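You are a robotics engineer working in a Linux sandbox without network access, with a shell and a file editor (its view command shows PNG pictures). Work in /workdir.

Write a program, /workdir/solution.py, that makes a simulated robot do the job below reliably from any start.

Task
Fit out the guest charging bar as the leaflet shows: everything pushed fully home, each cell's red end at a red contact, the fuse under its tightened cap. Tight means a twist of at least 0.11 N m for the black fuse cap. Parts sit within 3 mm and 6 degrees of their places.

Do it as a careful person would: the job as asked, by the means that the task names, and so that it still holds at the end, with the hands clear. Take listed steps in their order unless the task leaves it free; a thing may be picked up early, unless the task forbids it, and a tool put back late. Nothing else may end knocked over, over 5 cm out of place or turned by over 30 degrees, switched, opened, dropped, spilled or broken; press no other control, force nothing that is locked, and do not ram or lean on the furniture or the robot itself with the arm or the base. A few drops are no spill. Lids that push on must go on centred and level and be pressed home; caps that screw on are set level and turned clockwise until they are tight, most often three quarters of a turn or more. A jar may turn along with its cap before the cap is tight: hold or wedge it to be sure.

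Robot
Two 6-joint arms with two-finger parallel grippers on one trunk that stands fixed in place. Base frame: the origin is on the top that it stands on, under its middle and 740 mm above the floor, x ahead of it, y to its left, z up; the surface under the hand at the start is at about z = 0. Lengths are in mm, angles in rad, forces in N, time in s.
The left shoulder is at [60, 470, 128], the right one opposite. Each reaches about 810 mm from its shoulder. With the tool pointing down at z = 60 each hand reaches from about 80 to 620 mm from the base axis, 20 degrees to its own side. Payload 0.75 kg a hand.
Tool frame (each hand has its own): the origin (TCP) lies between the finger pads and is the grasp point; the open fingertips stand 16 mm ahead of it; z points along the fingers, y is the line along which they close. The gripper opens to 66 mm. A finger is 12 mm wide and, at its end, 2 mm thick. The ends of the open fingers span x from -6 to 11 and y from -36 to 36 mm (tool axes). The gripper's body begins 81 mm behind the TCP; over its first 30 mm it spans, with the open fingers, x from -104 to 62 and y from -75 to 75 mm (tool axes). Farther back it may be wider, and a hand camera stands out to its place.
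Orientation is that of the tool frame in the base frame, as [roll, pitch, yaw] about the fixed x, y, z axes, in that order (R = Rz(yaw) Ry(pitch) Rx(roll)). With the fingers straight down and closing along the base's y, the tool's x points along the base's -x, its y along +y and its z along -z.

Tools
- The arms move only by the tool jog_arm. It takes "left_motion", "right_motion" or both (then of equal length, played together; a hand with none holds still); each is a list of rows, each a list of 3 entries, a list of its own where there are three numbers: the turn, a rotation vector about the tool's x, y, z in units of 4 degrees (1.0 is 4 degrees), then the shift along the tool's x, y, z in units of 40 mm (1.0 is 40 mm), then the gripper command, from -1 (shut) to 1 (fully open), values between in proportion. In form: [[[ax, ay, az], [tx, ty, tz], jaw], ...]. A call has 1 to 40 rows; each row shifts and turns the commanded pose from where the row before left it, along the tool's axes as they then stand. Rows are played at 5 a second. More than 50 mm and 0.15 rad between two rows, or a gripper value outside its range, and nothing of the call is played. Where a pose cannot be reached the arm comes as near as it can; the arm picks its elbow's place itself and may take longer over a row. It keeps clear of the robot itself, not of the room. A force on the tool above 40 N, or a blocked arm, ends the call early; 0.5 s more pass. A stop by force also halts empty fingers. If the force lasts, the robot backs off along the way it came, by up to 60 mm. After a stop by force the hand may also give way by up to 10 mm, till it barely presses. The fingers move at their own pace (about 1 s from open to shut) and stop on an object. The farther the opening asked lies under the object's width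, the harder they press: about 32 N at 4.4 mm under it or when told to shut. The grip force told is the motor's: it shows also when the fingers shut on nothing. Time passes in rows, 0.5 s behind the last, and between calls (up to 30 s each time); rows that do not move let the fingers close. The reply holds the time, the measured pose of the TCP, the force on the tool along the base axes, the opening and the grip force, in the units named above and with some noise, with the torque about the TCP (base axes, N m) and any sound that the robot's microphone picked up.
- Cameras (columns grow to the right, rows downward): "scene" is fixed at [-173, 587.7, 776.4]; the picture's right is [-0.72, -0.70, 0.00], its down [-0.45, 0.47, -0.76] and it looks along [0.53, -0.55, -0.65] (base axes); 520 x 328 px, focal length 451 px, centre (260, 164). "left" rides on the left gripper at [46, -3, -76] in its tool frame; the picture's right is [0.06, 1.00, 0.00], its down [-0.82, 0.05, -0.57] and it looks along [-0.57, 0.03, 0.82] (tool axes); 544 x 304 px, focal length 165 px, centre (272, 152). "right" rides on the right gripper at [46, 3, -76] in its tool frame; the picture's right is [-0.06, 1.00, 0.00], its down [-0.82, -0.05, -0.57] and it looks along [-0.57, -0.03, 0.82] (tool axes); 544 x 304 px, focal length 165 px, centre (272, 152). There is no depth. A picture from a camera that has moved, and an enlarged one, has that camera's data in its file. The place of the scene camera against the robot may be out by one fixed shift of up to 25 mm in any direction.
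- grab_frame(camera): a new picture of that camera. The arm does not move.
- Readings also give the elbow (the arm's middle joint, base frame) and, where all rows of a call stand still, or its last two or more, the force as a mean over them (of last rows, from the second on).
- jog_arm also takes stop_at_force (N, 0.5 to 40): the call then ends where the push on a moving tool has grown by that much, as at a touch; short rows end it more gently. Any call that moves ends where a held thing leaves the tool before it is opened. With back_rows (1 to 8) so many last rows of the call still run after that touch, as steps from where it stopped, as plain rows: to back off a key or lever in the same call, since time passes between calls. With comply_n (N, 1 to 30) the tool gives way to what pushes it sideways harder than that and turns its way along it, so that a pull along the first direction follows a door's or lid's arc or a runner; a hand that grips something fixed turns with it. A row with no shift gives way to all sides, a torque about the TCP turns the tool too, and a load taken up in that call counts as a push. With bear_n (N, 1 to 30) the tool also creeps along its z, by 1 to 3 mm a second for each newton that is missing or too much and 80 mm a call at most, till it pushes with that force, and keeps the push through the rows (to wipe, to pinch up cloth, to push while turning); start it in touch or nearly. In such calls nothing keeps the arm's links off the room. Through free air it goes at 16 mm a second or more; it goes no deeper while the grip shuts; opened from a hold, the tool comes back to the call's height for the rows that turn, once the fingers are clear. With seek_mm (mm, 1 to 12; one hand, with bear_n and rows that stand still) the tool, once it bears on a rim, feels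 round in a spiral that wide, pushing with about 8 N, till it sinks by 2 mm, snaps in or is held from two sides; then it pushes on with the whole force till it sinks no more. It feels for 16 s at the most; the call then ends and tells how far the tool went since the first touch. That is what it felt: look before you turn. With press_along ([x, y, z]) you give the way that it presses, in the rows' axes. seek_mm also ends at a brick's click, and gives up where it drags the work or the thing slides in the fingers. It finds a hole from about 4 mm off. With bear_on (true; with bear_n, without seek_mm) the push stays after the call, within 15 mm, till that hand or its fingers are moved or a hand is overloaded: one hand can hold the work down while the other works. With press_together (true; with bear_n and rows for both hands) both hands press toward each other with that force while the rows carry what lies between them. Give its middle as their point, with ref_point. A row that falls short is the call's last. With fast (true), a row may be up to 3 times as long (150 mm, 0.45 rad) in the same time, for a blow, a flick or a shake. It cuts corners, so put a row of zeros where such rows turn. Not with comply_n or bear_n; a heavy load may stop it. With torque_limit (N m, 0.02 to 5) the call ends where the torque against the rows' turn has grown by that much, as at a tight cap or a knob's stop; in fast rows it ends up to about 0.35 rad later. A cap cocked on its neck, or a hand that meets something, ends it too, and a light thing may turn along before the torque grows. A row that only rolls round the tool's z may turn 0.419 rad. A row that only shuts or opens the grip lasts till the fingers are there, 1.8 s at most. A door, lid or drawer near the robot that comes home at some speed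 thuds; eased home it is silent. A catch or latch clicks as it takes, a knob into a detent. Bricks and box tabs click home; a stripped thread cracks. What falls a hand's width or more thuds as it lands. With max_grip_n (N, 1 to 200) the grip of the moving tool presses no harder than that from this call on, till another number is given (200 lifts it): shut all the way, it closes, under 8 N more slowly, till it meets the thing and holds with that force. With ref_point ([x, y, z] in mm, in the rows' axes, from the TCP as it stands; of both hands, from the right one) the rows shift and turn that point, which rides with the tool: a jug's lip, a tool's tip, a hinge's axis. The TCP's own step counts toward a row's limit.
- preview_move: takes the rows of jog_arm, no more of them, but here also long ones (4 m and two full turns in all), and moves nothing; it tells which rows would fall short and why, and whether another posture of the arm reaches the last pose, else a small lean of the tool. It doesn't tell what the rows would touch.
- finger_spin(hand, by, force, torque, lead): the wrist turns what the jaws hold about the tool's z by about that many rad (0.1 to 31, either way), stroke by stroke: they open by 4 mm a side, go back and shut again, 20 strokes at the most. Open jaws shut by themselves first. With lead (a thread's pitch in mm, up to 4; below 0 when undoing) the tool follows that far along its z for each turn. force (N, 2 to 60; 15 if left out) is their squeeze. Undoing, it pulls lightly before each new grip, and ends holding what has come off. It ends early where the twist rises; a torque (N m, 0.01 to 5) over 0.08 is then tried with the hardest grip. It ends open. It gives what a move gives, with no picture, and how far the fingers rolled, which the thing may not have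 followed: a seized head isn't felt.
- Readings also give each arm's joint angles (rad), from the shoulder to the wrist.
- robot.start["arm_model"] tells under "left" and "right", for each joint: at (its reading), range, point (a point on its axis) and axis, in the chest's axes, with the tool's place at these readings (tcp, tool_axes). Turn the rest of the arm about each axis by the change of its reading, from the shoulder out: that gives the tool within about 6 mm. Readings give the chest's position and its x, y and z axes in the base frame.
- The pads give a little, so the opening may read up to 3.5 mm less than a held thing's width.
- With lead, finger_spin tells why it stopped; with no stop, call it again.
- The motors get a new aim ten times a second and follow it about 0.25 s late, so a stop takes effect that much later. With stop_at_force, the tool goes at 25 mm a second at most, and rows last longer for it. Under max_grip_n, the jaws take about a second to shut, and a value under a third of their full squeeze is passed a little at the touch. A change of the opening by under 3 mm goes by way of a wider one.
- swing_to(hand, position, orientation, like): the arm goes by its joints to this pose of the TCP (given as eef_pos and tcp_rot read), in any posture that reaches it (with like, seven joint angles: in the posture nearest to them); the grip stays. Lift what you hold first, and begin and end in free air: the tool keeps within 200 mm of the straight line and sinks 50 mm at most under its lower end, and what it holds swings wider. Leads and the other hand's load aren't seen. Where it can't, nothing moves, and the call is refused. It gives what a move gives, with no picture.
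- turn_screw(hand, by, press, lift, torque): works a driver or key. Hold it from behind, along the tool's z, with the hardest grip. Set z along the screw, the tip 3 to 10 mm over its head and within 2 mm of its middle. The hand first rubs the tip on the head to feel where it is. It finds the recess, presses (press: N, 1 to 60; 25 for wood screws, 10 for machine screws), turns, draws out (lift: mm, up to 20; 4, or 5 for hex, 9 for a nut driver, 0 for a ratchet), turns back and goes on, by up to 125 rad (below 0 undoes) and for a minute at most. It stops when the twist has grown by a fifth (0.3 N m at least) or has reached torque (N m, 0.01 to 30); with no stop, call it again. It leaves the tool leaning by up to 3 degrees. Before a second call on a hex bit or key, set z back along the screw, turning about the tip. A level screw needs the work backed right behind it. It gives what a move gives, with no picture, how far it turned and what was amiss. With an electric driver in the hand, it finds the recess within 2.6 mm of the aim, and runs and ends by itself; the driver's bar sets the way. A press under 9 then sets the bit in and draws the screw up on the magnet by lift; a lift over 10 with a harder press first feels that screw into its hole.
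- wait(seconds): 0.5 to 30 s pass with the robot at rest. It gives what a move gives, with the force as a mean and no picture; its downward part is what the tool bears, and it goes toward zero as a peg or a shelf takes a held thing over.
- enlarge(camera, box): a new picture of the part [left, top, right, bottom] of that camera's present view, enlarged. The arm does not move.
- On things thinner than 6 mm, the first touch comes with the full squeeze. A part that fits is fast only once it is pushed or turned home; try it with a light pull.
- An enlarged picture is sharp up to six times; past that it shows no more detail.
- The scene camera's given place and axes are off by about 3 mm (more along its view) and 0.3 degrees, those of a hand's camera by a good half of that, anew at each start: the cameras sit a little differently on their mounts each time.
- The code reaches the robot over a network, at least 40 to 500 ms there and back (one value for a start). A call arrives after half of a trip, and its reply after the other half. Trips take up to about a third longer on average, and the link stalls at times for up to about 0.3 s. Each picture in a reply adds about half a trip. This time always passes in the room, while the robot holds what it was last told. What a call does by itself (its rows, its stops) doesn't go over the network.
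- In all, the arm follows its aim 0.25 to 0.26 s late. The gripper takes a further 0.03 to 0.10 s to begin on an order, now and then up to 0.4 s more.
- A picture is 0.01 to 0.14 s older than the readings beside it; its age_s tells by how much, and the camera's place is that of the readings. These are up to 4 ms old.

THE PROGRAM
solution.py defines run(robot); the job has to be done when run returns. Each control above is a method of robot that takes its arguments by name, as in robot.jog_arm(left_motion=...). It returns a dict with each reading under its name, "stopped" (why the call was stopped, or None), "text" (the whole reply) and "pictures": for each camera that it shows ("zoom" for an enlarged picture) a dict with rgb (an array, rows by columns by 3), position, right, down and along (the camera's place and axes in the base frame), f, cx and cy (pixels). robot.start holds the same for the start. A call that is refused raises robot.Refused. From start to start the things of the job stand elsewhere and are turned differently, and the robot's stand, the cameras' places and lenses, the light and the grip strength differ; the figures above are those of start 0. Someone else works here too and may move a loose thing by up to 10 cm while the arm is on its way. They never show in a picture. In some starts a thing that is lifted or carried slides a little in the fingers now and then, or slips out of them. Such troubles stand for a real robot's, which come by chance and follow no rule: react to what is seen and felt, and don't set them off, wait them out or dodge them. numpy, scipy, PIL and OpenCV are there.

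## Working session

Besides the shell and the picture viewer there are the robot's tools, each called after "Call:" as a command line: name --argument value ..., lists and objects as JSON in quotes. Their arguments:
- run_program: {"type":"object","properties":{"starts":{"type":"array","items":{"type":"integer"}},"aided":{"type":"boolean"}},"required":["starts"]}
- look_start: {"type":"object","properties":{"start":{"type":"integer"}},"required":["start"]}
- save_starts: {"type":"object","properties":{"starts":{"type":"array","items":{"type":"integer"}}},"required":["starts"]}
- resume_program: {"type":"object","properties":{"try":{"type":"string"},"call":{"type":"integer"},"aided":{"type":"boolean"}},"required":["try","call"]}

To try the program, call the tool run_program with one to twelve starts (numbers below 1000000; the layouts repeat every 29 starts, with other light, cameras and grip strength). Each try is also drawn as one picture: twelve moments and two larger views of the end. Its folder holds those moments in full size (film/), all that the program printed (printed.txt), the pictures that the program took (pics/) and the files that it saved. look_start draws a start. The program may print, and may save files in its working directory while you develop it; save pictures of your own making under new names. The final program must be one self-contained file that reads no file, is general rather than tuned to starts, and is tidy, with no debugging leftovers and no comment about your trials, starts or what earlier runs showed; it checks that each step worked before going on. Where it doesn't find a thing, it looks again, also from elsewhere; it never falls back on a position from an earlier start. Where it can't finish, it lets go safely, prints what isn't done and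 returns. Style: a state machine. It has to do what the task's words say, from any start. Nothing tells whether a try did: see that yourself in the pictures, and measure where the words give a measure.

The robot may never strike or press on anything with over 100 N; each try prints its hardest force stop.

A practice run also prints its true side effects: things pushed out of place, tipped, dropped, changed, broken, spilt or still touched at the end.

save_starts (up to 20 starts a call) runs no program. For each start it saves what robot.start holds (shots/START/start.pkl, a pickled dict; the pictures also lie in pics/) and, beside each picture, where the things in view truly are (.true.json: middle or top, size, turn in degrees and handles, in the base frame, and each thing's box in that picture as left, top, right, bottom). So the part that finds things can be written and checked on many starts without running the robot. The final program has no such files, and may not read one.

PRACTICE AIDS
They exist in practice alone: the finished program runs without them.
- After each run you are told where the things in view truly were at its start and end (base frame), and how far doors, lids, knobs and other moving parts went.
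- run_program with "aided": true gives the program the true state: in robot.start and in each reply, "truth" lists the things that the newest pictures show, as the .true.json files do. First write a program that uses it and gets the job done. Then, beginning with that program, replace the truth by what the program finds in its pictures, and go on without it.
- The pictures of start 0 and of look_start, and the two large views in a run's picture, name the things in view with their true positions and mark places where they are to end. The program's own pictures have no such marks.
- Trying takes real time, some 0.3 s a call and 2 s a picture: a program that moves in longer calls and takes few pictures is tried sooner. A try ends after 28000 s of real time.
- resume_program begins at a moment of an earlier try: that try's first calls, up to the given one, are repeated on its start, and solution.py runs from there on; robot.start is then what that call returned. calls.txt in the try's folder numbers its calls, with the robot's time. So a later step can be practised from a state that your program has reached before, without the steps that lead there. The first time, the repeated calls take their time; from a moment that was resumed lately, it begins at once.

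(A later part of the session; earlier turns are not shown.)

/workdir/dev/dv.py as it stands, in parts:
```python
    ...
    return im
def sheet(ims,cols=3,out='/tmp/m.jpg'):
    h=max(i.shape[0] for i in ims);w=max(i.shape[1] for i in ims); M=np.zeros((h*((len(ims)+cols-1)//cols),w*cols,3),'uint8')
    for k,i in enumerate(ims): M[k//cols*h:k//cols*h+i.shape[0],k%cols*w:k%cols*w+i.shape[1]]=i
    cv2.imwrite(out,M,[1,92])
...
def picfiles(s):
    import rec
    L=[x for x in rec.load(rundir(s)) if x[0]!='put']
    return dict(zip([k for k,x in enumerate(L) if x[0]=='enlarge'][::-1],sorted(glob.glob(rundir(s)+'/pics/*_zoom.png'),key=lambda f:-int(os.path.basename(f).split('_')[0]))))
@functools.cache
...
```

Call:
run_program --starts '[224,225,226,229,230,210,203,204,206,208,209,211]'

```text
start 224: the program ran to its end; ended at 881 s after 457 calls; force stops 0; side effects: none; picture: runs/026_start224/film.png
truly, at the start (base frame, mm): ceramic fuse middle [428.0, -195.0, 20.0], turned 90.0 degrees; white usb charger middle [345.0, 164.0, 28.0], turned -90.0 degrees; black usb charger middle [548.0, 247.0, 13.0], turned -89.0 degrees; red travel adaptor middle [428.0, 314.0, 24.0], turned 171.0 degrees; silver battery charger middle [398.0, -40.0, 34.0], turned 90.0 degrees; green blanking plug middle [391.0, -309.0, 19.0], turned 71.0 degrees; yellow night light middle [347.0, 286.0, 30.0], turned 145.0 degrees; teal mini fan middle [466.0, 85.0, 55.0], turned 90.0 degrees; blue flat-pin charger middle [546.0, -290.0, 23.0], turned -101.0 degrees; purple cell middle [440.0, -135.0, 35.0], turned -90.0 degrees; purple cell middle [478.0, -135.0, 35.0], turned 90.0 degrees; black fuse cap middle [332.0, -319.0, 13.0], turned -65.0 degrees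; plug block middle [428.0, 10.0, 18.0], turned -90.0 degrees; thumb screw middle [318.0, 363.0, 19.0], turned 90.0 degrees; thumb screw middle [362.0, 363.0, 19.0], turned 90.0 degrees; circuit board middle [316.0, 409.0, 24.0], turned -90.0 degrees
truly, at the end (base frame, mm): ceramic fuse middle [280.0, -222.0, 45.0], turned -75.0 degrees; white usb charger middle [280.0, 194.0, 51.0], turned 90.0 degrees; black usb charger middle [280.0, 106.0, 51.0], turned 90.0 degrees; silver battery charger middle [280.0, -70.0, 50.0], turned 90.0 degrees; green blanking plug middle [280.0, -158.0, 40.0], turned -90.0 degrees; yellow night light middle [280.0, 195.0, 101.0], turned -91.0 degrees; teal mini fan middle [280.0, 106.0, 111.0], turned 91.0 degrees; purple cell middle [267.0, -70.0, 73.0], turned 90.0 degrees; purple cell middle [292.0, -70.0, 73.0], turned 90.0 degrees; black fuse cap middle [280.0, -222.0, 53.0], turned -153.0 degrees; circuit board middle [316.0, 409.0, 24.0], turned -90.0 degrees; blue disc middle [290.0, -420.0, 16.0], turned -70.0 degrees; thumb screw middle [318.0, 363.0, 19.0], turned 90.0 degrees; yellow fuse middle [366.0, 409.0, 23.0], turned -90.0 degrees; small parts block middle [330.0, 395.0, 10.0], turned -90.0 degrees; winder foot middle [300.0, -590.0, 58.0], turned -90.0 degrees
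The bar is fitted out.

start 225: the program ran to its end; ended at 946 s after 500 calls; force stops 0; side effects: none; picture: runs/026_start225/film.png
truly, at the start (base frame, mm): ceramic fuse middle [428.0, -145.0, 20.0], turned 90.0 degrees; white usb charger middle [345.0, 225.0, 28.0], turned 90.0 degrees; black usb charger middle [518.0, 145.0, 21.0], turned -90.0 degrees; red travel adaptor middle [398.0, 100.0, 29.0], turned 90.0 degrees; silver battery charger middle [465.0, 337.0, 29.0], turned 117.0 degrees; green blanking plug middle [342.0, -58.0, 14.0], turned -90.0 degrees; yellow night light middle [376.0, 335.0, 30.0], turned -129.0 degrees; teal mini fan middle [466.0, 135.0, 55.0], turned 90.0 degrees; blue flat-pin charger middle [348.0, -164.0, 28.0], turned 31.0 degrees; purple cell middle [439.0, -85.0, 35.0], turned -90.0 degrees; purple cell middle [477.0, -85.0, 35.0], turned 90.0 degrees; black fuse cap middle [462.0, -223.0, 13.0], turned 142.0 degrees; plug block middle [428.0, 60.0, 18.0], turned -90.0 degrees; thumb screw middle [318.0, 413.0, 19.0], turned 90.0 degrees; thumb screw middle [362.0, 413.0, 19.0], turned 90.0 degrees; charging bar leaflet middle [629.0, 40.0, 133.0], turned -90.0 degrees
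truly, at the end (base frame, mm): ceramic fuse middle [280.0, -171.0, 45.0], turned 71.0 degrees; white usb charger middle [280.0, 244.0, 51.0], turned -90.0 degrees; black usb charger middle [280.0, 156.0, 51.0], turned -90.0 degrees; red travel adaptor middle [280.0, 68.0, 45.0], turned 90.0 degrees; silver battery charger middle [280.0, -20.0, 50.0], turned 90.0 degrees; green blanking plug middle [280.0, -108.0, 40.0], turned -90.0 degrees; yellow night light middle [280.0, 245.0, 101.0], turned -89.0 degrees; teal mini fan middle [280.0, 156.0, 111.0], turned -90.0 degrees; blue flat-pin charger middle [280.0, 68.0, 75.0], turned 90.0 degrees; purple cell middle [293.0, -20.0, 73.0], turned 90.0 degrees; purple cell middle [268.0, -20.0, 73.0], turned 90.0 degrees; black fuse cap middle [280.0, -172.0, 53.0], turned 16.0 degrees; circuit board middle [316.0, 459.0, 24.0], turned -90.0 degrees; thumb screw middle [318.0, 413.0, 19.0], turned 90.0 degrees; winder foot middle [300.0, -540.0, 58.0], turned -90.0 degrees; yellow fuse middle [366.0, 459.0, 23.0], turned -90.0 degrees
green blanking plug, grip: the fingers met something
The bar is fitted out.

start 226: the program ran to its end; ended at 1145 s after 561 calls; force stops 1, the hardest at 46 N; side effects: none; picture: runs/026_start226/film.png
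truly, at the start (base frame, mm): white usb charger middle [272.0, 226.0, 13.0], turned 69.0 degrees; black usb charger middle [433.0, 253.0, 13.0], turned -77.0 degrees; red travel adaptor middle [348.0, 0.0, 29.0], turned 90.0 degrees; silver battery charger middle [348.0, -90.0, 34.0], turned 90.0 degrees; green blanking plug middle [294.0, -185.0, 14.0], turned 93.0 degrees; yellow night light middle [292.0, -122.0, 11.0], turned -167.0 degrees; teal mini fan middle [416.0, 35.0, 55.0], turned 90.0 degrees; blue flat-pin charger middle [465.0, 90.0, 17.0], turned 90.0 degrees; purple cell middle [390.0, -185.0, 35.0], turned -90.0 degrees; purple cell middle [428.0, -185.0, 35.0], turned 90.0 degrees; black fuse cap middle [162.0, -311.0, 13.0], turned 35.0 degrees; power bank leaflet middle [573.0, 580.0, 133.0], turned -90.0 degrees; yellow fuse middle [316.0, 359.0, 23.0], turned -90.0 degrees; orange case lid middle [370.0, 580.0, 9.0], turned -90.0 degrees; thumb screw middle [312.0, 313.0, 19.0], turned 90.0 degrees; small parts block middle [280.0, 345.0, 10.0], turned -90.0 degrees
truly, at the end (base frame, mm): white usb charger middle [230.0, 144.0, 51.0], turned -90.0 degrees; black usb charger middle [230.0, 56.0, 51.0], turned 90.0 degrees; red travel adaptor middle [230.0, -32.0, 45.0], turned -90.0 degrees; silver battery charger middle [230.0, -120.0, 50.0], turned 90.0 degrees; green blanking plug middle [230.0, -208.0, 40.0], turned -90.0 degrees; yellow night light middle [231.0, 144.0, 101.0], turned -90.0 degrees; teal mini fan middle [230.0, 56.0, 111.0], turned 89.0 degrees; blue flat-pin charger middle [230.0, -32.0, 75.0], turned 89.0 degrees; purple cell middle [242.0, -120.0, 73.0], turned 90.0 degrees; purple cell middle [217.0, -120.0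, 73.0], turned 90.0 degrees; black fuse cap middle [230.0, -272.0, 53.0], turned -56.0 degrees; blue disc middle [240.0, -470.0, 16.0], turned -70.0 degrees; yellow fuse middle [316.0, 359.0, 23.0], turned -90.0 degrees; yellow disc middle [370.0, -470.0, 13.0], turned -70.0 degrees; small parts block middle [280.0, 345.0, 10.0], turned -90.0 degrees; winder foot middle [250.0, -640.0, 58.0], turned -90.0 degrees
fuse, approach: it is no longer there
green blanking plug, grip: the fingers met something
The bar is fitted out.

start 229: the program ran to its end; ended at 989 s after 475 calls; force stops 0; side effects: none; picture: runs/026_start229/film.png
truly, at the start (base frame, mm): ceramic fuse middle [428.0, -145.0, 20.0], turned 90.0 degrees; white usb charger middle [448.0, 331.0, 13.0], turned 18.0 degrees; black usb charger middle [346.0, 282.0, 29.0], turned 95.0 degrees; red travel adaptor middle [398.0, 100.0, 29.0], turned 90.0 degrees; silver battery charger middle [398.0, 10.0, 34.0], turned 90.0 degrees; green blanking plug middle [480.0, -217.0, 19.0], turned 167.0 degrees; yellow night light middle [340.0, 90.0, 30.0], turned -116.0 degrees; teal mini fan middle [466.0, 135.0, 55.0], turned 90.0 degrees; blue flat-pin charger middle [466.0, 55.0, 31.0], turned 90.0 degrees; purple cell middle [440.0, -85.0, 35.0], turned -90.0 degrees; purple cell middle [478.0, -85.0, 35.0], turned 90.0 degrees; black fuse cap middle [412.0, -256.0, 13.0], turned -26.0 degrees; plug block middle [428.0, 60.0, 18.0], turned -90.0 degrees; blue disc middle [290.0, -370.0, 16.0], turned -70.0 degrees; charging bar leaflet middle [628.0, 9.0, 133.0], turned -90.0 degrees; yellow disc middle [420.0, -370.0, 13.0], turned -70.0 degrees
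truly, at the end (base frame, mm): ceramic fuse middle [280.0, -172.0, 45.0], turned 32.0 degrees; white usb charger middle [280.0, 244.0, 51.0], turned -90.0 degrees; black usb charger middle [280.0, 156.0, 51.0], turned -90.0 degrees; red travel adaptor middle [280.0, 68.0, 45.0], turned 90.0 degrees; silver battery charger middle [280.0, -20.0, 50.0], turned 90.0 degrees; green blanking plug middle [280.0, -108.0, 40.0], turned 90.0 degrees; yellow night light middle [280.0, 244.0, 101.0], turned 90.0 degrees; teal mini fan middle [280.0, 157.0, 111.0], turned 89.0 degrees; blue flat-pin charger middle [280.0, 68.0, 75.0], turned 90.0 degrees; purple cell middle [292.0, -21.0, 74.0], turned 90.0 degrees; black fuse cap middle [280.0, -172.0, 53.0], turned 76.0 degrees; circuit board middle [316.0, 459.0, 24.0], turned -90.0 degrees; thumb screw middle [318.0, 413.0, 19.0], turned 90.0 degrees; winder foot middle [300.0, -540.0, 58.0], turned -90.0 degrees; yellow fuse middle [366.0, 459.0, 23.0], turned -90.0 degrees; small parts block middle [330.0, 445.0, 10.0], turned -90.0 degrees
fuse cap, search: it was not where it had been
The bar is fitted out.

start 230: the program ran to its end; ended at 1014 s after 525 calls; force stops 0; side effects: none; picture: runs/026_start230/film.png
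truly, at the start (base frame, mm): ceramic fuse middle [428.0, -145.0, 20.0], turned 90.0 degrees; white usb charger middle [464.0, 381.0, 13.0], turned 59.0 degrees; black usb charger middle [436.0, 310.0, 13.0], turned -110.0 degrees; red travel adaptor middle [350.0, 282.0, 25.0], turned -91.0 degrees; silver battery charger middle [398.0, 10.0, 34.0], turned 90.0 degrees; green blanking plug middle [465.0, -213.0, 19.0], turned -147.0 degrees; yellow night light middle [466.0, 215.0, 45.0], turned 90.0 degrees; teal mini fan middle [466.0, 135.0, 55.0], turned 90.0 degrees; blue flat-pin charger middle [348.0, 127.0, 28.0], turned 57.0 degrees; purple cell middle [439.0, -85.0, 35.0], turned -90.0 degrees; purple cell middle [477.0, -85.0, 35.0], turned 90.0 degrees; black fuse cap middle [581.0, -216.0, 13.0], turned 69.0 degrees; thumb screw middle [362.0, 413.0, 19.0], turned 90.0 degrees; thumb screw middle [318.0, 413.0, 19.0], turned 90.0 degrees; yellow fuse middle [366.0, 459.0, 23.0], turned -90.0 degrees; plug block middle [428.0, 60.0, 18.0], turned -90.0 degrees
truly, at the end (base frame, mm): ceramic fuse middle [280.0, -171.0, 45.0], turned 39.0 degrees; white usb charger middle [280.0, 244.0, 51.0], turned -90.0 degrees; black usb charger middle [280.0, 156.0, 51.0], turned 90.0 degrees; red travel adaptor middle [280.0, 68.0, 45.0], turned 90.0 degrees; silver battery charger middle [280.0, -20.0, 50.0], turned 90.0 degrees; green blanking plug middle [280.0, -108.0, 40.0], turned -90.0 degrees; yellow night light middle [280.0, 244.0, 101.0], turned 90.0 degrees; teal mini fan middle [280.0, 156.0, 111.0], turned 89.0 degrees; blue flat-pin charger middle [280.0, 68.0, 75.0], turned 90.0 degrees; purple cell middle [292.0, -20.0, 73.0], turned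 90.0 degrees; purple cell middle [267.0, -20.0, 73.0], turned 90.0 degrees; black fuse cap middle [280.0, -172.0, 53.0], turned 59.0 degrees; circuit board middle [316.0, 459.0, 24.0], turned -90.0 degrees; thumb screw middle [318.0, 413.0, 19.0], turned 90.0 degrees; winder foot middle [300.0, -540.0, 58.0], turned -90.0 degrees; small parts block middle [330.0, 445.0, 10.0], turned -90.0 degrees
The bar is fitted out.

start 210: the program ran to its end; ended at 1102 s after 522 calls; force stops 0; side effects: none; picture: runs/026_start210/film.png
truly, at the start (base frame, mm): white usb charger middle [398.0, 100.0, 35.0], turned 90.0 degrees; black usb charger middle [344.0, -210.0, 25.0], turned 90.0 degrees; red travel adaptor middle [350.0, -55.0, 25.0], turned -90.0 degrees; silver battery charger middle [379.0, -406.0, 29.0], turned -168.0 degrees; green blanking plug middle [468.0, -377.0, 19.0], turned 109.0 degrees; yellow night light middle [344.0, -143.0, 11.0], turned 171.0 degrees; teal mini fan middle [466.0, -15.0, 55.0], turned 90.0 degrees; blue flat-pin charger middle [466.0, -95.0, 31.0], turned 90.0 degrees; purple cell middle [458.0, -276.0, 31.0], turned -98.0 degrees; purple cell middle [478.0, -235.0, 35.0], turned 90.0 degrees; black fuse cap middle [570.0, -384.0, 13.0], turned 17.0 degrees; orange case lid middle [420.0, 530.0, 9.0], turned -90.0 degrees; battery case middle [295.0, 530.0, 11.0], turned -90.0 degrees; power bank leaflet middle [623.0, 530.0, 133.0], turned -90.0 degrees; yellow fuse middle [366.0, 309.0, 23.0], turned -90.0 degrees; circuit board middle [316.0, 309.0, 24.0], turned -90.0 degrees
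truly, at the end (base frame, mm): white usb charger middle [280.0, 94.0, 51.0], turned 90.0 degrees; black usb charger middle [280.0, 6.0, 51.0], turned 90.0 degrees; red travel adaptor middle [280.0, -82.0, 45.0], turned -90.0 degrees; silver battery charger middle [280.0, -170.0, 50.0], turned 90.0 degrees; green blanking plug middle [280.0, -258.0, 40.0], turned 90.0 degrees; yellow night light middle [281.0, 94.0, 101.0], turned -91.0 degrees; teal mini fan middle [280.0, 4.0, 111.0], turned 90.0 degrees; blue flat-pin charger middle [280.0, -82.0, 75.0], turned 90.0 degrees; purple cell middle [292.0, -170.0, 73.0], turned 90.0 degrees; purple cell middle [267.0, -170.0, 73.0], turned 90.0 degrees; black fuse cap middle [280.0, -322.0, 53.0], turned -30.0 degrees; blue disc middle [290.0, -520.0, 16.0], turned -70.0 degrees; battery case middle [295.0, 530.0, 11.0], turned -90.0 degrees; circuit board middle [316.0, 309.0, 24.0], turned -90.0 degrees; yellow disc middle [420.0, -520.0, 13.0], turned -70.0 degrees; orange case lid middle [420.0, 530.0, 9.0], turned -90.0 degrees
The bar is fitted out.

start 203: the program ran to its end; ended at 1250 s after 555 calls; force stops 0; side effects: none; picture: runs/026_start203/film.png
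truly, at the start (base frame, mm): ceramic fuse middle [378.0, -245.0, 20.0], turned 90.0 degrees; white usb charger middle [295.0, -12.0, 28.0], turned 90.0 degrees; black usb charger middle [266.0, 238.0, 19.0], turned 64.0 degrees; red travel adaptor middle [348.0, 0.0, 29.0], turned 90.0 degrees; silver battery charger middle [348.0, -90.0, 34.0], turned 90.0 degrees; green blanking plug middle [294.0, 88.0, 14.0], turned -89.0 degrees; yellow night light middle [291.0, -134.0, 30.0], turned -38.0 degrees; teal mini fan middle [416.0, 35.0, 55.0], turned 90.0 degrees; blue flat-pin charger middle [293.0, -250.0, 23.0], turned -178.0 degrees; purple cell middle [390.0, -185.0, 35.0], turned -90.0 degrees; purple cell middle [428.0, -185.0, 35.0], turned 90.0 degrees; black fuse cap middle [319.0, -376.0, 13.0], turned -1.0 degrees; plug block middle [378.0, -40.0, 18.0], turned -90.0 degrees; yellow disc middle [370.0, -470.0, 13.0], turned -70.0 degrees; orange bearing ring middle [375.0, -565.0, 6.0], turned 90.0 degrees; charging bar leaflet middle [564.0, -56.0, 133.0], turned -89.0 degrees
truly, at the end (base frame, mm): ceramic fuse middle [230.0, -273.0, 45.0], turned -38.0 degrees; white usb charger middle [230.0, 144.0, 51.0], turned -90.0 degrees; black usb charger middle [230.0, 56.0, 51.0], turned -90.0 degrees; red travel adaptor middle [230.0, -32.0, 45.0], turned -90.0 degrees; silver battery charger middle [230.0, -120.0, 50.0], turned 90.0 degrees; green blanking plug middle [230.0, -208.0, 40.0], turned 90.0 degrees; yellow night light middle [230.0, 144.0, 101.0], turned -88.0 degrees; teal mini fan middle [230.0, 56.0, 111.0], turned 90.0 degrees; blue flat-pin charger middle [230.0, -32.0, 75.0], turned 90.0 degrees; purple cell middle [242.0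, -120.0, 73.0], turned 90.0 degrees; purple cell middle [217.0, -120.0, 73.0], turned 90.0 degrees; black fuse cap middle [230.0, -272.0, 53.0], turned 157.0 degrees; blue disc middle [240.0, -470.0, 16.0], turned -70.0 degrees; battery case middle [245.0, 580.0, 11.0], turned -90.0 degrees; circuit board middle [266.0, 359.0, 24.0], turned -90.0 degrees; yellow fuse middle [316.0, 359.0, 23.0], turned -90.0 degrees
black USB charger, check: it is not home
The bar is fitted out.

start 204: the program ran to its end; ended at 929 s after 470 calls; force stops 0; side effects: none; picture: runs/026_start204/film.png
truly, at the start (base frame, mm): ceramic fuse middle [378.0, -195.0, 20.0], turned 90.0 degrees; white usb charger middle [314.0, 283.0, 13.0], turned 179.0 degrees; black usb charger middle [295.0, 153.0, 28.0], turned -90.0 degrees; red travel adaptor middle [348.0, 50.0, 29.0], turned 90.0 degrees; silver battery charger middle [348.0, -40.0, 34.0], turned 90.0 degrees; green blanking plug middle [428.0, -289.0, 19.0], turned -39.0 degrees; yellow night light middle [416.0, 165.0, 45.0], turned 90.0 degrees; teal mini fan middle [416.0, 85.0, 55.0], turned 90.0 degrees; blue flat-pin charger middle [416.0, 5.0, 31.0], turned 90.0 degrees; purple cell middle [389.0, -135.0, 35.0], turned -90.0 degrees; purple cell middle [429.0, -152.0, 35.0], turned -90.0 degrees; black fuse cap middle [489.0, -297.0, 13.0], turned 14.0 degrees; plug block middle [378.0, 10.0, 18.0], turned -90.0 degrees; charging bar leaflet middle [578.0, -19.0, 133.0], turned -89.0 degrees; thumb screw middle [312.0, 363.0, 19.0], turned 90.0 degrees; thumb screw middle [268.0, 363.0, 19.0], turned 90.0 degrees
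truly, at the end (base frame, mm): ceramic fuse middle [230.0, -223.0, 45.0], turned 124.0 degrees; white usb charger middle [230.0, 194.0, 51.0], turned 90.0 degrees; black usb charger middle [230.0, 106.0, 51.0], turned 90.0 degrees; red travel adaptor middle [230.0, 18.0, 45.0], turned -90.0 degrees; silver battery charger middle [230.0, -70.0, 50.0], turned 90.0 degrees; green blanking plug middle [230.0, -158.0, 40.0], turned -90.0 degrees; yellow night light middle [230.0, 193.0, 101.0], turned 89.0 degrees; teal mini fan middle [230.0, 106.0, 111.0], turned 89.0 degrees; blue flat-pin charger middle [230.0, 18.0, 75.0], turned 90.0 degrees; purple cell middle [217.0, -70.0, 73.0], turned 90.0 degrees; purple cell middle [242.0, -70.0, 73.0], turned 90.0 degrees; black fuse cap middle [230.0, -222.0, 53.0], turned 23.0 degrees; circuit board middle [266.0, 409.0, 24.0], turned -90.0 degrees; yellow fuse middle [316.0, 409.0, 23.0], turned -90.0 degrees; blue disc middle [240.0, -420.0, 16.0], turned -70.0 degrees; thumb screw middle [268.0, 363.0, 19.0], turned 90.0 degrees
The bar is fitted out.

start 206: the program ran to its end; ended at 836 s after 441 calls; force stops 0; side effects: none; picture: runs/026_start206/film.png
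truly, at the start (base frame, mm): ceramic fuse middle [393.0, -164.0, 20.0], turned 90.0 degrees; white usb charger middle [442.0, 312.0, 13.0], turned -77.0 degrees; black usb charger middle [299.0, 189.0, 20.0], turned -92.0 degrees; red travel adaptor middle [362.0, 81.0, 29.0], turned 90.0 degrees; silver battery charger middle [362.0, -9.0, 34.0], turned 90.0 degrees; green blanking plug middle [155.0, -149.0, 19.0], turned -49.0 degrees; yellow night light middle [352.0, 311.0, 30.0], turned 107.0 degrees; teal mini fan middle [430.0, 116.0, 55.0], turned 90.0 degrees; blue flat-pin charger middle [291.0, 251.0, 23.0], turned -86.0 degrees; purple cell middle [404.0, -104.0, 35.0], turned -90.0 degrees; purple cell middle [442.0, -104.0, 35.0], turned 90.0 degrees; black fuse cap middle [347.0, -267.0, 13.0], turned -6.0 degrees; plug block middle [392.0, 41.0, 18.0], turned -90.0 degrees; charging bar leaflet middle [578.0, 11.0, 133.0], turned -91.0 degrees; thumb screw middle [312.0, 413.0, 19.0], turned 90.0 degrees; thumb screw middle [268.0, 413.0, 19.0], turned 90.0 degrees
truly, at the end (base frame, mm): ceramic fuse middle [230.0, -172.0, 45.0], turned 9.0 degrees; white usb charger middle [230.0, 244.0, 51.0], turned 90.0 degrees; black usb charger middle [230.0, 156.0, 51.0], turned 90.0 degrees; red travel adaptor middle [230.0, 68.0, 45.0], turned -90.0 degrees; silver battery charger middle [230.0, -20.0, 50.0], turned 90.0 degrees; green blanking plug middle [230.0, -108.0, 40.0], turned 90.0 degrees; yellow night light middle [230.0, 244.0, 101.0], turned 89.0 degrees; teal mini fan middle [229.0, 157.0, 111.0], turned 88.0 degrees; blue flat-pin charger middle [230.0, 68.0, 75.0], turned -90.0 degrees; purple cell middle [217.0, -20.0, 73.0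], turned 90.0 degrees; purple cell middle [243.0, -20.0, 73.0], turned 90.0 degrees; black fuse cap middle [230.0, -172.0, 53.0], turned -121.0 degrees; circuit board middle [266.0, 459.0, 24.0], turned -90.0 degrees; thumb screw middle [268.0, 413.0, 19.0], turned 90.0 degrees; yellow fuse middle [316.0, 459.0, 23.0], turned -90.0 degrees; small parts block middle [280.0, 445.0, 10.0], turned -90.0 degrees
The bar is fitted out.

start 208: the program ran to its end; ended at 1048 s after 522 calls; force stops 0; side effects: none; picture: runs/026_start208/film.png
truly, at the start (base frame, mm): ceramic fuse middle [438.0, -165.0, 20.0], turned 89.0 degrees; white usb charger middle [349.0, 320.0, 13.0], turned -146.0 degrees; black usb charger middle [469.0, 344.0, 13.0], turned 31.0 degrees; red travel adaptor middle [414.0, 80.0, 29.0], turned 89.0 degrees; silver battery charger middle [412.0, -10.0, 34.0], turned 89.0 degrees; green blanking plug middle [409.0, -100.0, 24.0], turned 89.0 degrees; yellow night light middle [348.0, 180.0, 12.0], turned -15.0 degrees; teal mini fan middle [482.0, 114.0, 55.0], turned 89.0 degrees; blue flat-pin charger middle [481.0, 34.0, 31.0], turned 89.0 degrees; purple cell middle [451.0, -106.0, 35.0], turned -91.0 degrees; purple cell middle [489.0, -124.0, 35.0], turned 97.0 degrees; black fuse cap middle [403.0, -280.0, 13.0], turned -67.0 degrees; plug block middle [443.0, 40.0, 18.0], turned -91.0 degrees; blue disc middle [290.0, -370.0, 16.0], turned -70.0 degrees; yellow disc middle [420.0, -370.0, 13.0], turned -70.0 degrees; thumb screw middle [318.0, 413.0, 19.0], turned 90.0 degrees
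truly, at the end (base frame, mm): white usb charger middle [280.0, 244.0, 51.0], turned 90.0 degrees; black usb charger middle [280.0, 156.0, 51.0], turned 90.0 degrees; red travel adaptor middle [280.0, 68.0, 45.0], turned 90.0 degrees; silver battery charger middle [280.0, -20.0, 50.0], turned 90.0 degrees; green blanking plug middle [280.0, -108.0, 40.0], turned -90.0 degrees; yellow night light middle [280.0, 242.0, 101.0], turned 91.0 degrees; teal mini fan middle [280.0, 156.0, 111.0], turned 90.0 degrees; blue flat-pin charger middle [280.0, 68.0, 75.0], turned 90.0 degrees; purple cell middle [292.0, -20.0, 73.0], turned 91.0 degrees; purple cell middle [267.0, -20.0, 73.0], turned 90.0 degrees; black fuse cap middle [280.0, -172.0, 53.0], turned -63.0 degrees; circuit board middle [316.0, 459.0, 24.0], turned -90.0 degrees; thumb screw middle [318.0, 413.0, 19.0], turned 90.0 degrees; winder foot middle [300.0, -540.0, 58.0], turned -90.0 degrees; yellow fuse middle [366.0, 459.0, 23.0], turned -90.0 degrees; small parts block middle [330.0, 445.0, 10.0], turned -90.0 degrees
fuse cap, search: it was not where it had been
green blanking plug, grip: the fingers met something
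purple cell, grip: the fingers met something
purple cell, grip: the fingers did not close on it as planned
The bar is fitted out.

start 209: the program ran to its end; ended at 959 s after 491 calls; force stops 0; side effects: none; picture: runs/026_start209/film.png
truly, at the start (base frame, mm): ceramic fuse middle [428.0, -195.0, 20.0], turned 90.0 degrees; white usb charger middle [384.0, 283.0, 13.0], turned -81.0 degrees; black usb charger middle [347.0, 28.0, 31.0], turned -111.0 degrees; red travel adaptor middle [457.0, 282.0, 18.0], turned -7.0 degrees; silver battery charger middle [398.0, -40.0, 34.0], turned 90.0 degrees; green blanking plug middle [470.0, -286.0, 19.0], turned -6.0 degrees; yellow night light middle [341.0, 103.0, 30.0], turned -7.0 degrees; teal mini fan middle [466.0, 85.0, 55.0], turned 90.0 degrees; blue flat-pin charger middle [347.0, -123.0, 25.0], turned -90.0 degrees; purple cell middle [440.0, -135.0, 35.0], turned -90.0 degrees; purple cell middle [478.0, -172.0, 33.0], turned -90.0 degrees; black fuse cap middle [388.0, -321.0, 13.0], turned 74.0 degrees; plug block middle [428.0, 10.0, 18.0], turned -90.0 degrees; thumb screw middle [318.0, 363.0, 19.0], turned 90.0 degrees; thumb screw middle [362.0, 363.0, 19.0], turned 90.0 degrees; small parts block middle [330.0, 395.0, 10.0], turned -90.0 degrees
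truly, at the end (base frame, mm): ceramic fuse middle [280.0, -222.0, 45.0], turned 56.0 degrees; white usb charger middle [280.0, 194.0, 51.0], turned 90.0 degrees; black usb charger middle [280.0, 106.0, 51.0], turned -90.0 degrees; red travel adaptor middle [280.0, 18.0, 45.0], turned -90.0 degrees; silver battery charger middle [280.0, -70.0, 50.0], turned 90.0 degrees; green blanking plug middle [280.0, -158.0, 40.0], turned -90.0 degrees; yellow night light middle [280.0, 194.0, 101.0], turned 91.0 degrees; teal mini fan middle [280.0, 107.0, 111.0], turned 89.0 degrees; blue flat-pin charger middle [280.0, 18.0, 75.0], turned 90.0 degrees; purple cell middle [267.0, -70.0, 73.0], turned 90.0 degrees; purple cell middle [292.0, -70.0, 73.0], turned 90.0 degrees; black fuse cap middle [280.0, -222.0, 53.0], turned 21.0 degrees; circuit board middle [316.0, 409.0, 24.0], turned -90.0 degrees; blue disc middle [290.0, -420.0, 16.0], turned -70.0 degrees; thumb screw middle [318.0, 363.0, 19.0], turned 90.0 degrees; yellow fuse middle [366.0, 409.0, 23.0], turned -90.0 degrees
red travel adaptor, approach: it is no longer there
red travel adaptor, search: it was not where it had been
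The bar is fitted out.

start 211: the program ran to its end; ended at 881 s after 465 calls; force stops 0; side effects: none; picture: runs/026_start211/film.png
truly, at the start (base frame, mm): ceramic fuse middle [378.0, -295.0, 20.0], turned 90.0 degrees; white usb charger middle [348.0, 100.0, 35.0], turned 90.0 degrees; black usb charger middle [297.0, 194.0, 13.0], turned -2.0 degrees; red travel adaptor middle [348.0, -50.0, 29.0], turned 90.0 degrees; silver battery charger middle [348.0, -140.0, 34.0], turned 90.0 degrees; green blanking plug middle [294.0, -289.0, 21.0], turned 160.0 degrees; yellow night light middle [290.0, 40.0, 30.0], turned 34.0 degrees; teal mini fan middle [416.0, -15.0, 55.0], turned 90.0 degrees; blue flat-pin charger middle [416.0, -95.0, 31.0], turned 90.0 degrees; purple cell middle [390.0, -235.0, 35.0], turned -90.0 degrees; purple cell middle [428.0, -235.0, 35.0], turned 90.0 degrees; black fuse cap middle [438.0, -408.0, 13.0], turned 35.0 degrees; plug block middle [378.0, -90.0, 18.0], turned -90.0 degrees; thumb screw middle [268.0, 263.0, 19.0], turned 90.0 degrees; thumb screw middle [312.0, 263.0, 19.0], turned 90.0 degrees; yellow disc middle [370.0, -520.0, 13.0], turned -70.0 degrees
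truly, at the end (base frame, mm): ceramic fuse middle [230.0, -322.0, 45.0], turned -4.0 degrees; white usb charger middle [230.0, 94.0, 51.0], turned 90.0 degrees; black usb charger middle [230.0, 6.0, 51.0], turned -90.0 degrees; red travel adaptor middle [230.0, -82.0, 45.0], turned 90.0 degrees; silver battery charger middle [230.0, -170.0, 50.0], turned 90.0 degrees; green blanking plug middle [230.0, -258.0, 40.0], turned -90.0 degrees; yellow night light middle [230.0, 94.0, 101.0], turned -90.0 degrees; teal mini fan middle [230.0, 5.0, 111.0], turned 90.0 degrees; blue flat-pin charger middle [230.0, -82.0, 75.0], turned 90.0 degrees; purple cell middle [218.0, -170.0, 73.0], turned 90.0 degrees; purple cell middle [242.0, -170.0, 73.0], turned 90.0 degrees; black fuse cap middle [230.0, -322.0, 53.0], turned 63.0 degrees; battery case middle [245.0, 530.0, 11.0], turned -90.0 degrees; blue disc middle [240.0, -520.0, 16.0], turned -70.0 degrees; orange case lid middle [370.0, 530.0, 9.0], turned -90.0 degrees; yellow disc middle [370.0, -520.0, 13.0], turned -70.0 degrees
teal mini fan, grip: the fingers met something
The bar is fitted out.
```

View /workdir/runs/026_start224/film.png

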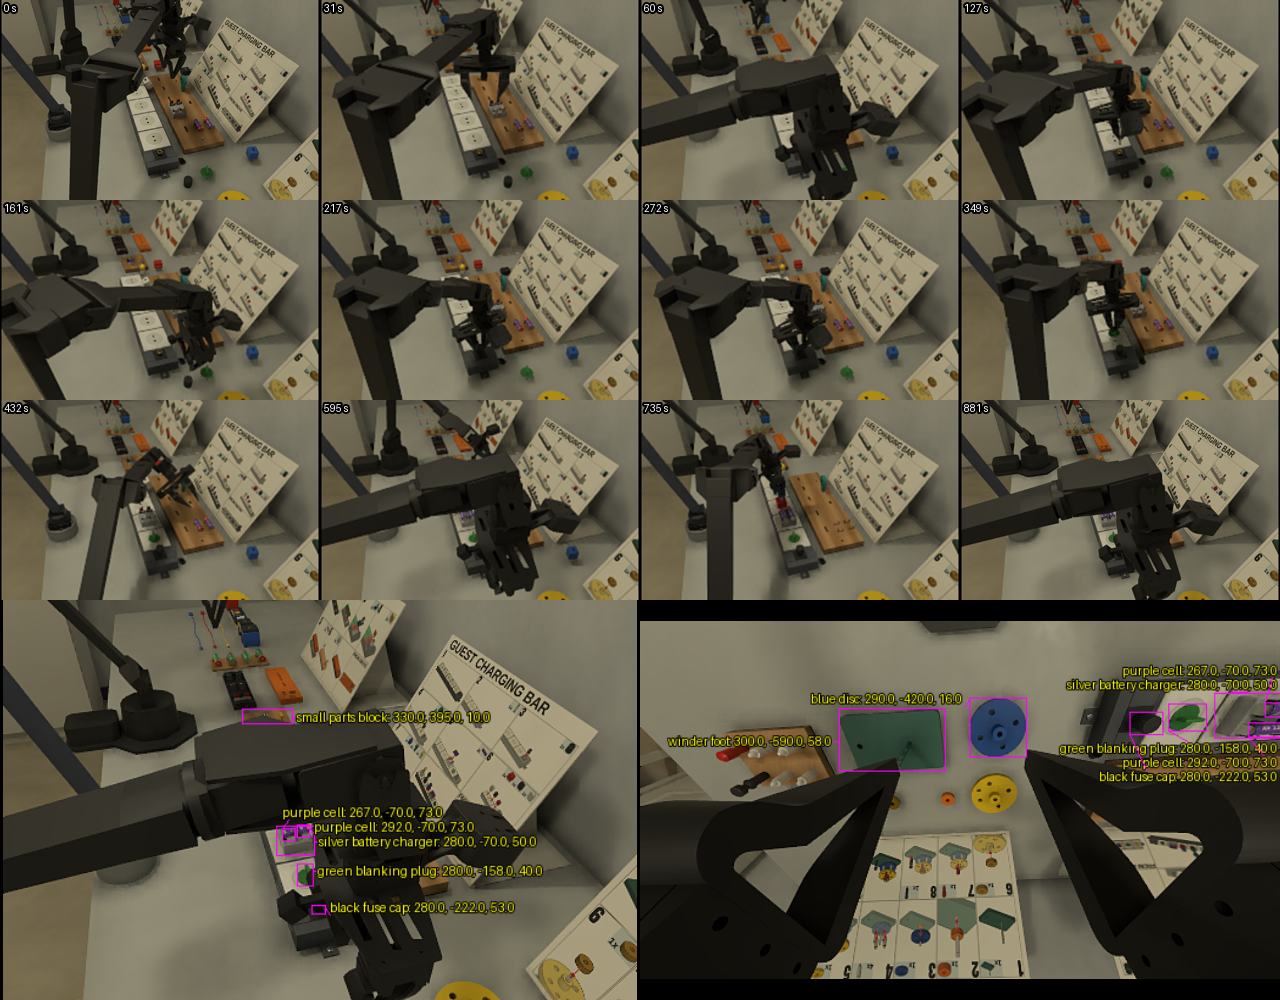

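View /workdir/runs/026_start229/film.png

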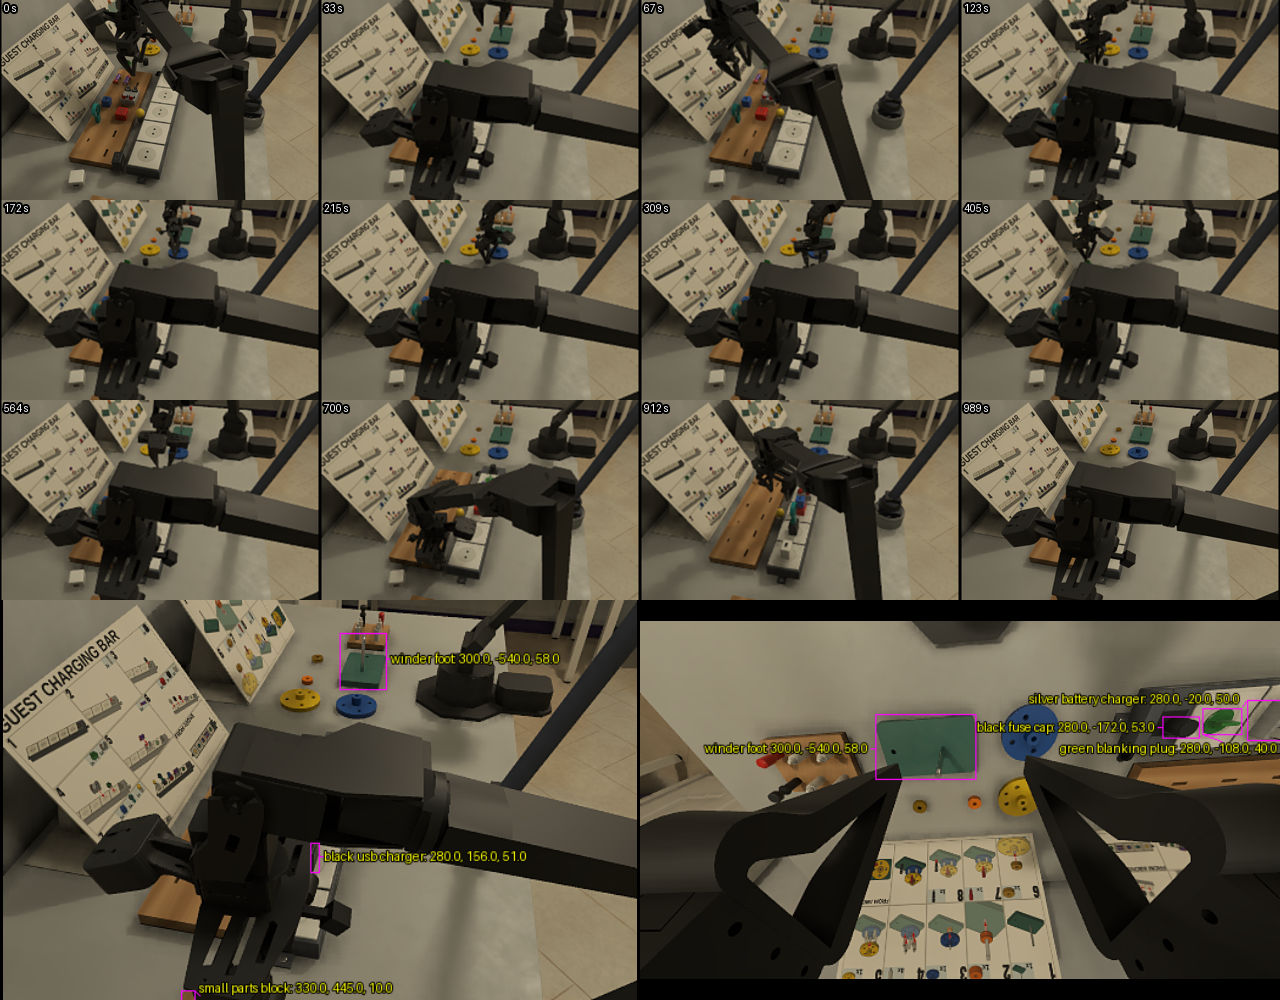

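```bash
cd /workdir/runs/026_start226; ls; cat printed.txt; grep -v -E "jog_arm$|enlarge$" calls.txt | head; ls pics | grep png | tr '\n' ' ' | sed 's/_zoom.png//g'
```

```text
calls.txt
film
film.png
pics
printed.txt
solution.py
fuse, approach: it is no longer there
green blanking plug, grip: the fingers met something
The bar is fitted out.
000_left.png 000_right.png 000_scene.png 005 006 009 011 015 016 019 021 024 026 029 031 033 036 040 042 044 047 049 051 055 058 062 064 066 071 073 081 084 097 099 101 105 107 117 119 123 173 176 178 181 183 191 193 197 199 211 213 220 227 237 240 242 245 248 256 258 270 272 274 277 280 289 291 303 305 307 310 312 323 325 335 337 340 344 346 356 358 369 371 373 376 379 388 390 396 408 410 412 415 417 427 429 438 440 442 447 449 459 465 467 471 473 483 485 495 497 499 502 504 513 515 520 527 529 532 535 537 545 552 554 558 560 570 577 579 582 584 593 595 598 604 606 609 612 
```

```bash
cd /workdir/dev; cat > last.py <<'E'
"""last.py RUN first count : the last three pictures of each try"""
import sys,glob,cv2,numpy as np
fs=sorted(glob.glob(f'../runs/{sys.argv[1]}_start*'))[int(sys.argv[2]):][:int(sys.argv[3])]
rows=[]
for f in fs:
    ps=sorted(glob.glob(f+'/pics/*_zoom.png'),key=lambda p:int(p.split('/')[-1].split('_')[0]))[-3:]
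    r=[]
    for p in ps:
        im=cv2.resize(cv2.imread(p),(544,304)); cv2.putText(im,f.split('/')[-1]+' '+p.split('/')[-1][:3],(4,14),0,0.5,(0,255,255),1); r.append(im)
    rows.append(np.hstack(r))
cv2.imwrite(sys.argv[4] if len(sys.argv)>4 else '/tmp/m.jpg',np.vstack(rows),[1,88])
E
python3 last.py 026 0 4 /tmp/a.jpg; python3 last.py 026 4 4 /tmp/b.jpg; python3 last.py 026 8 4 /tmp/c.jpg
```

```text
(no output)
```

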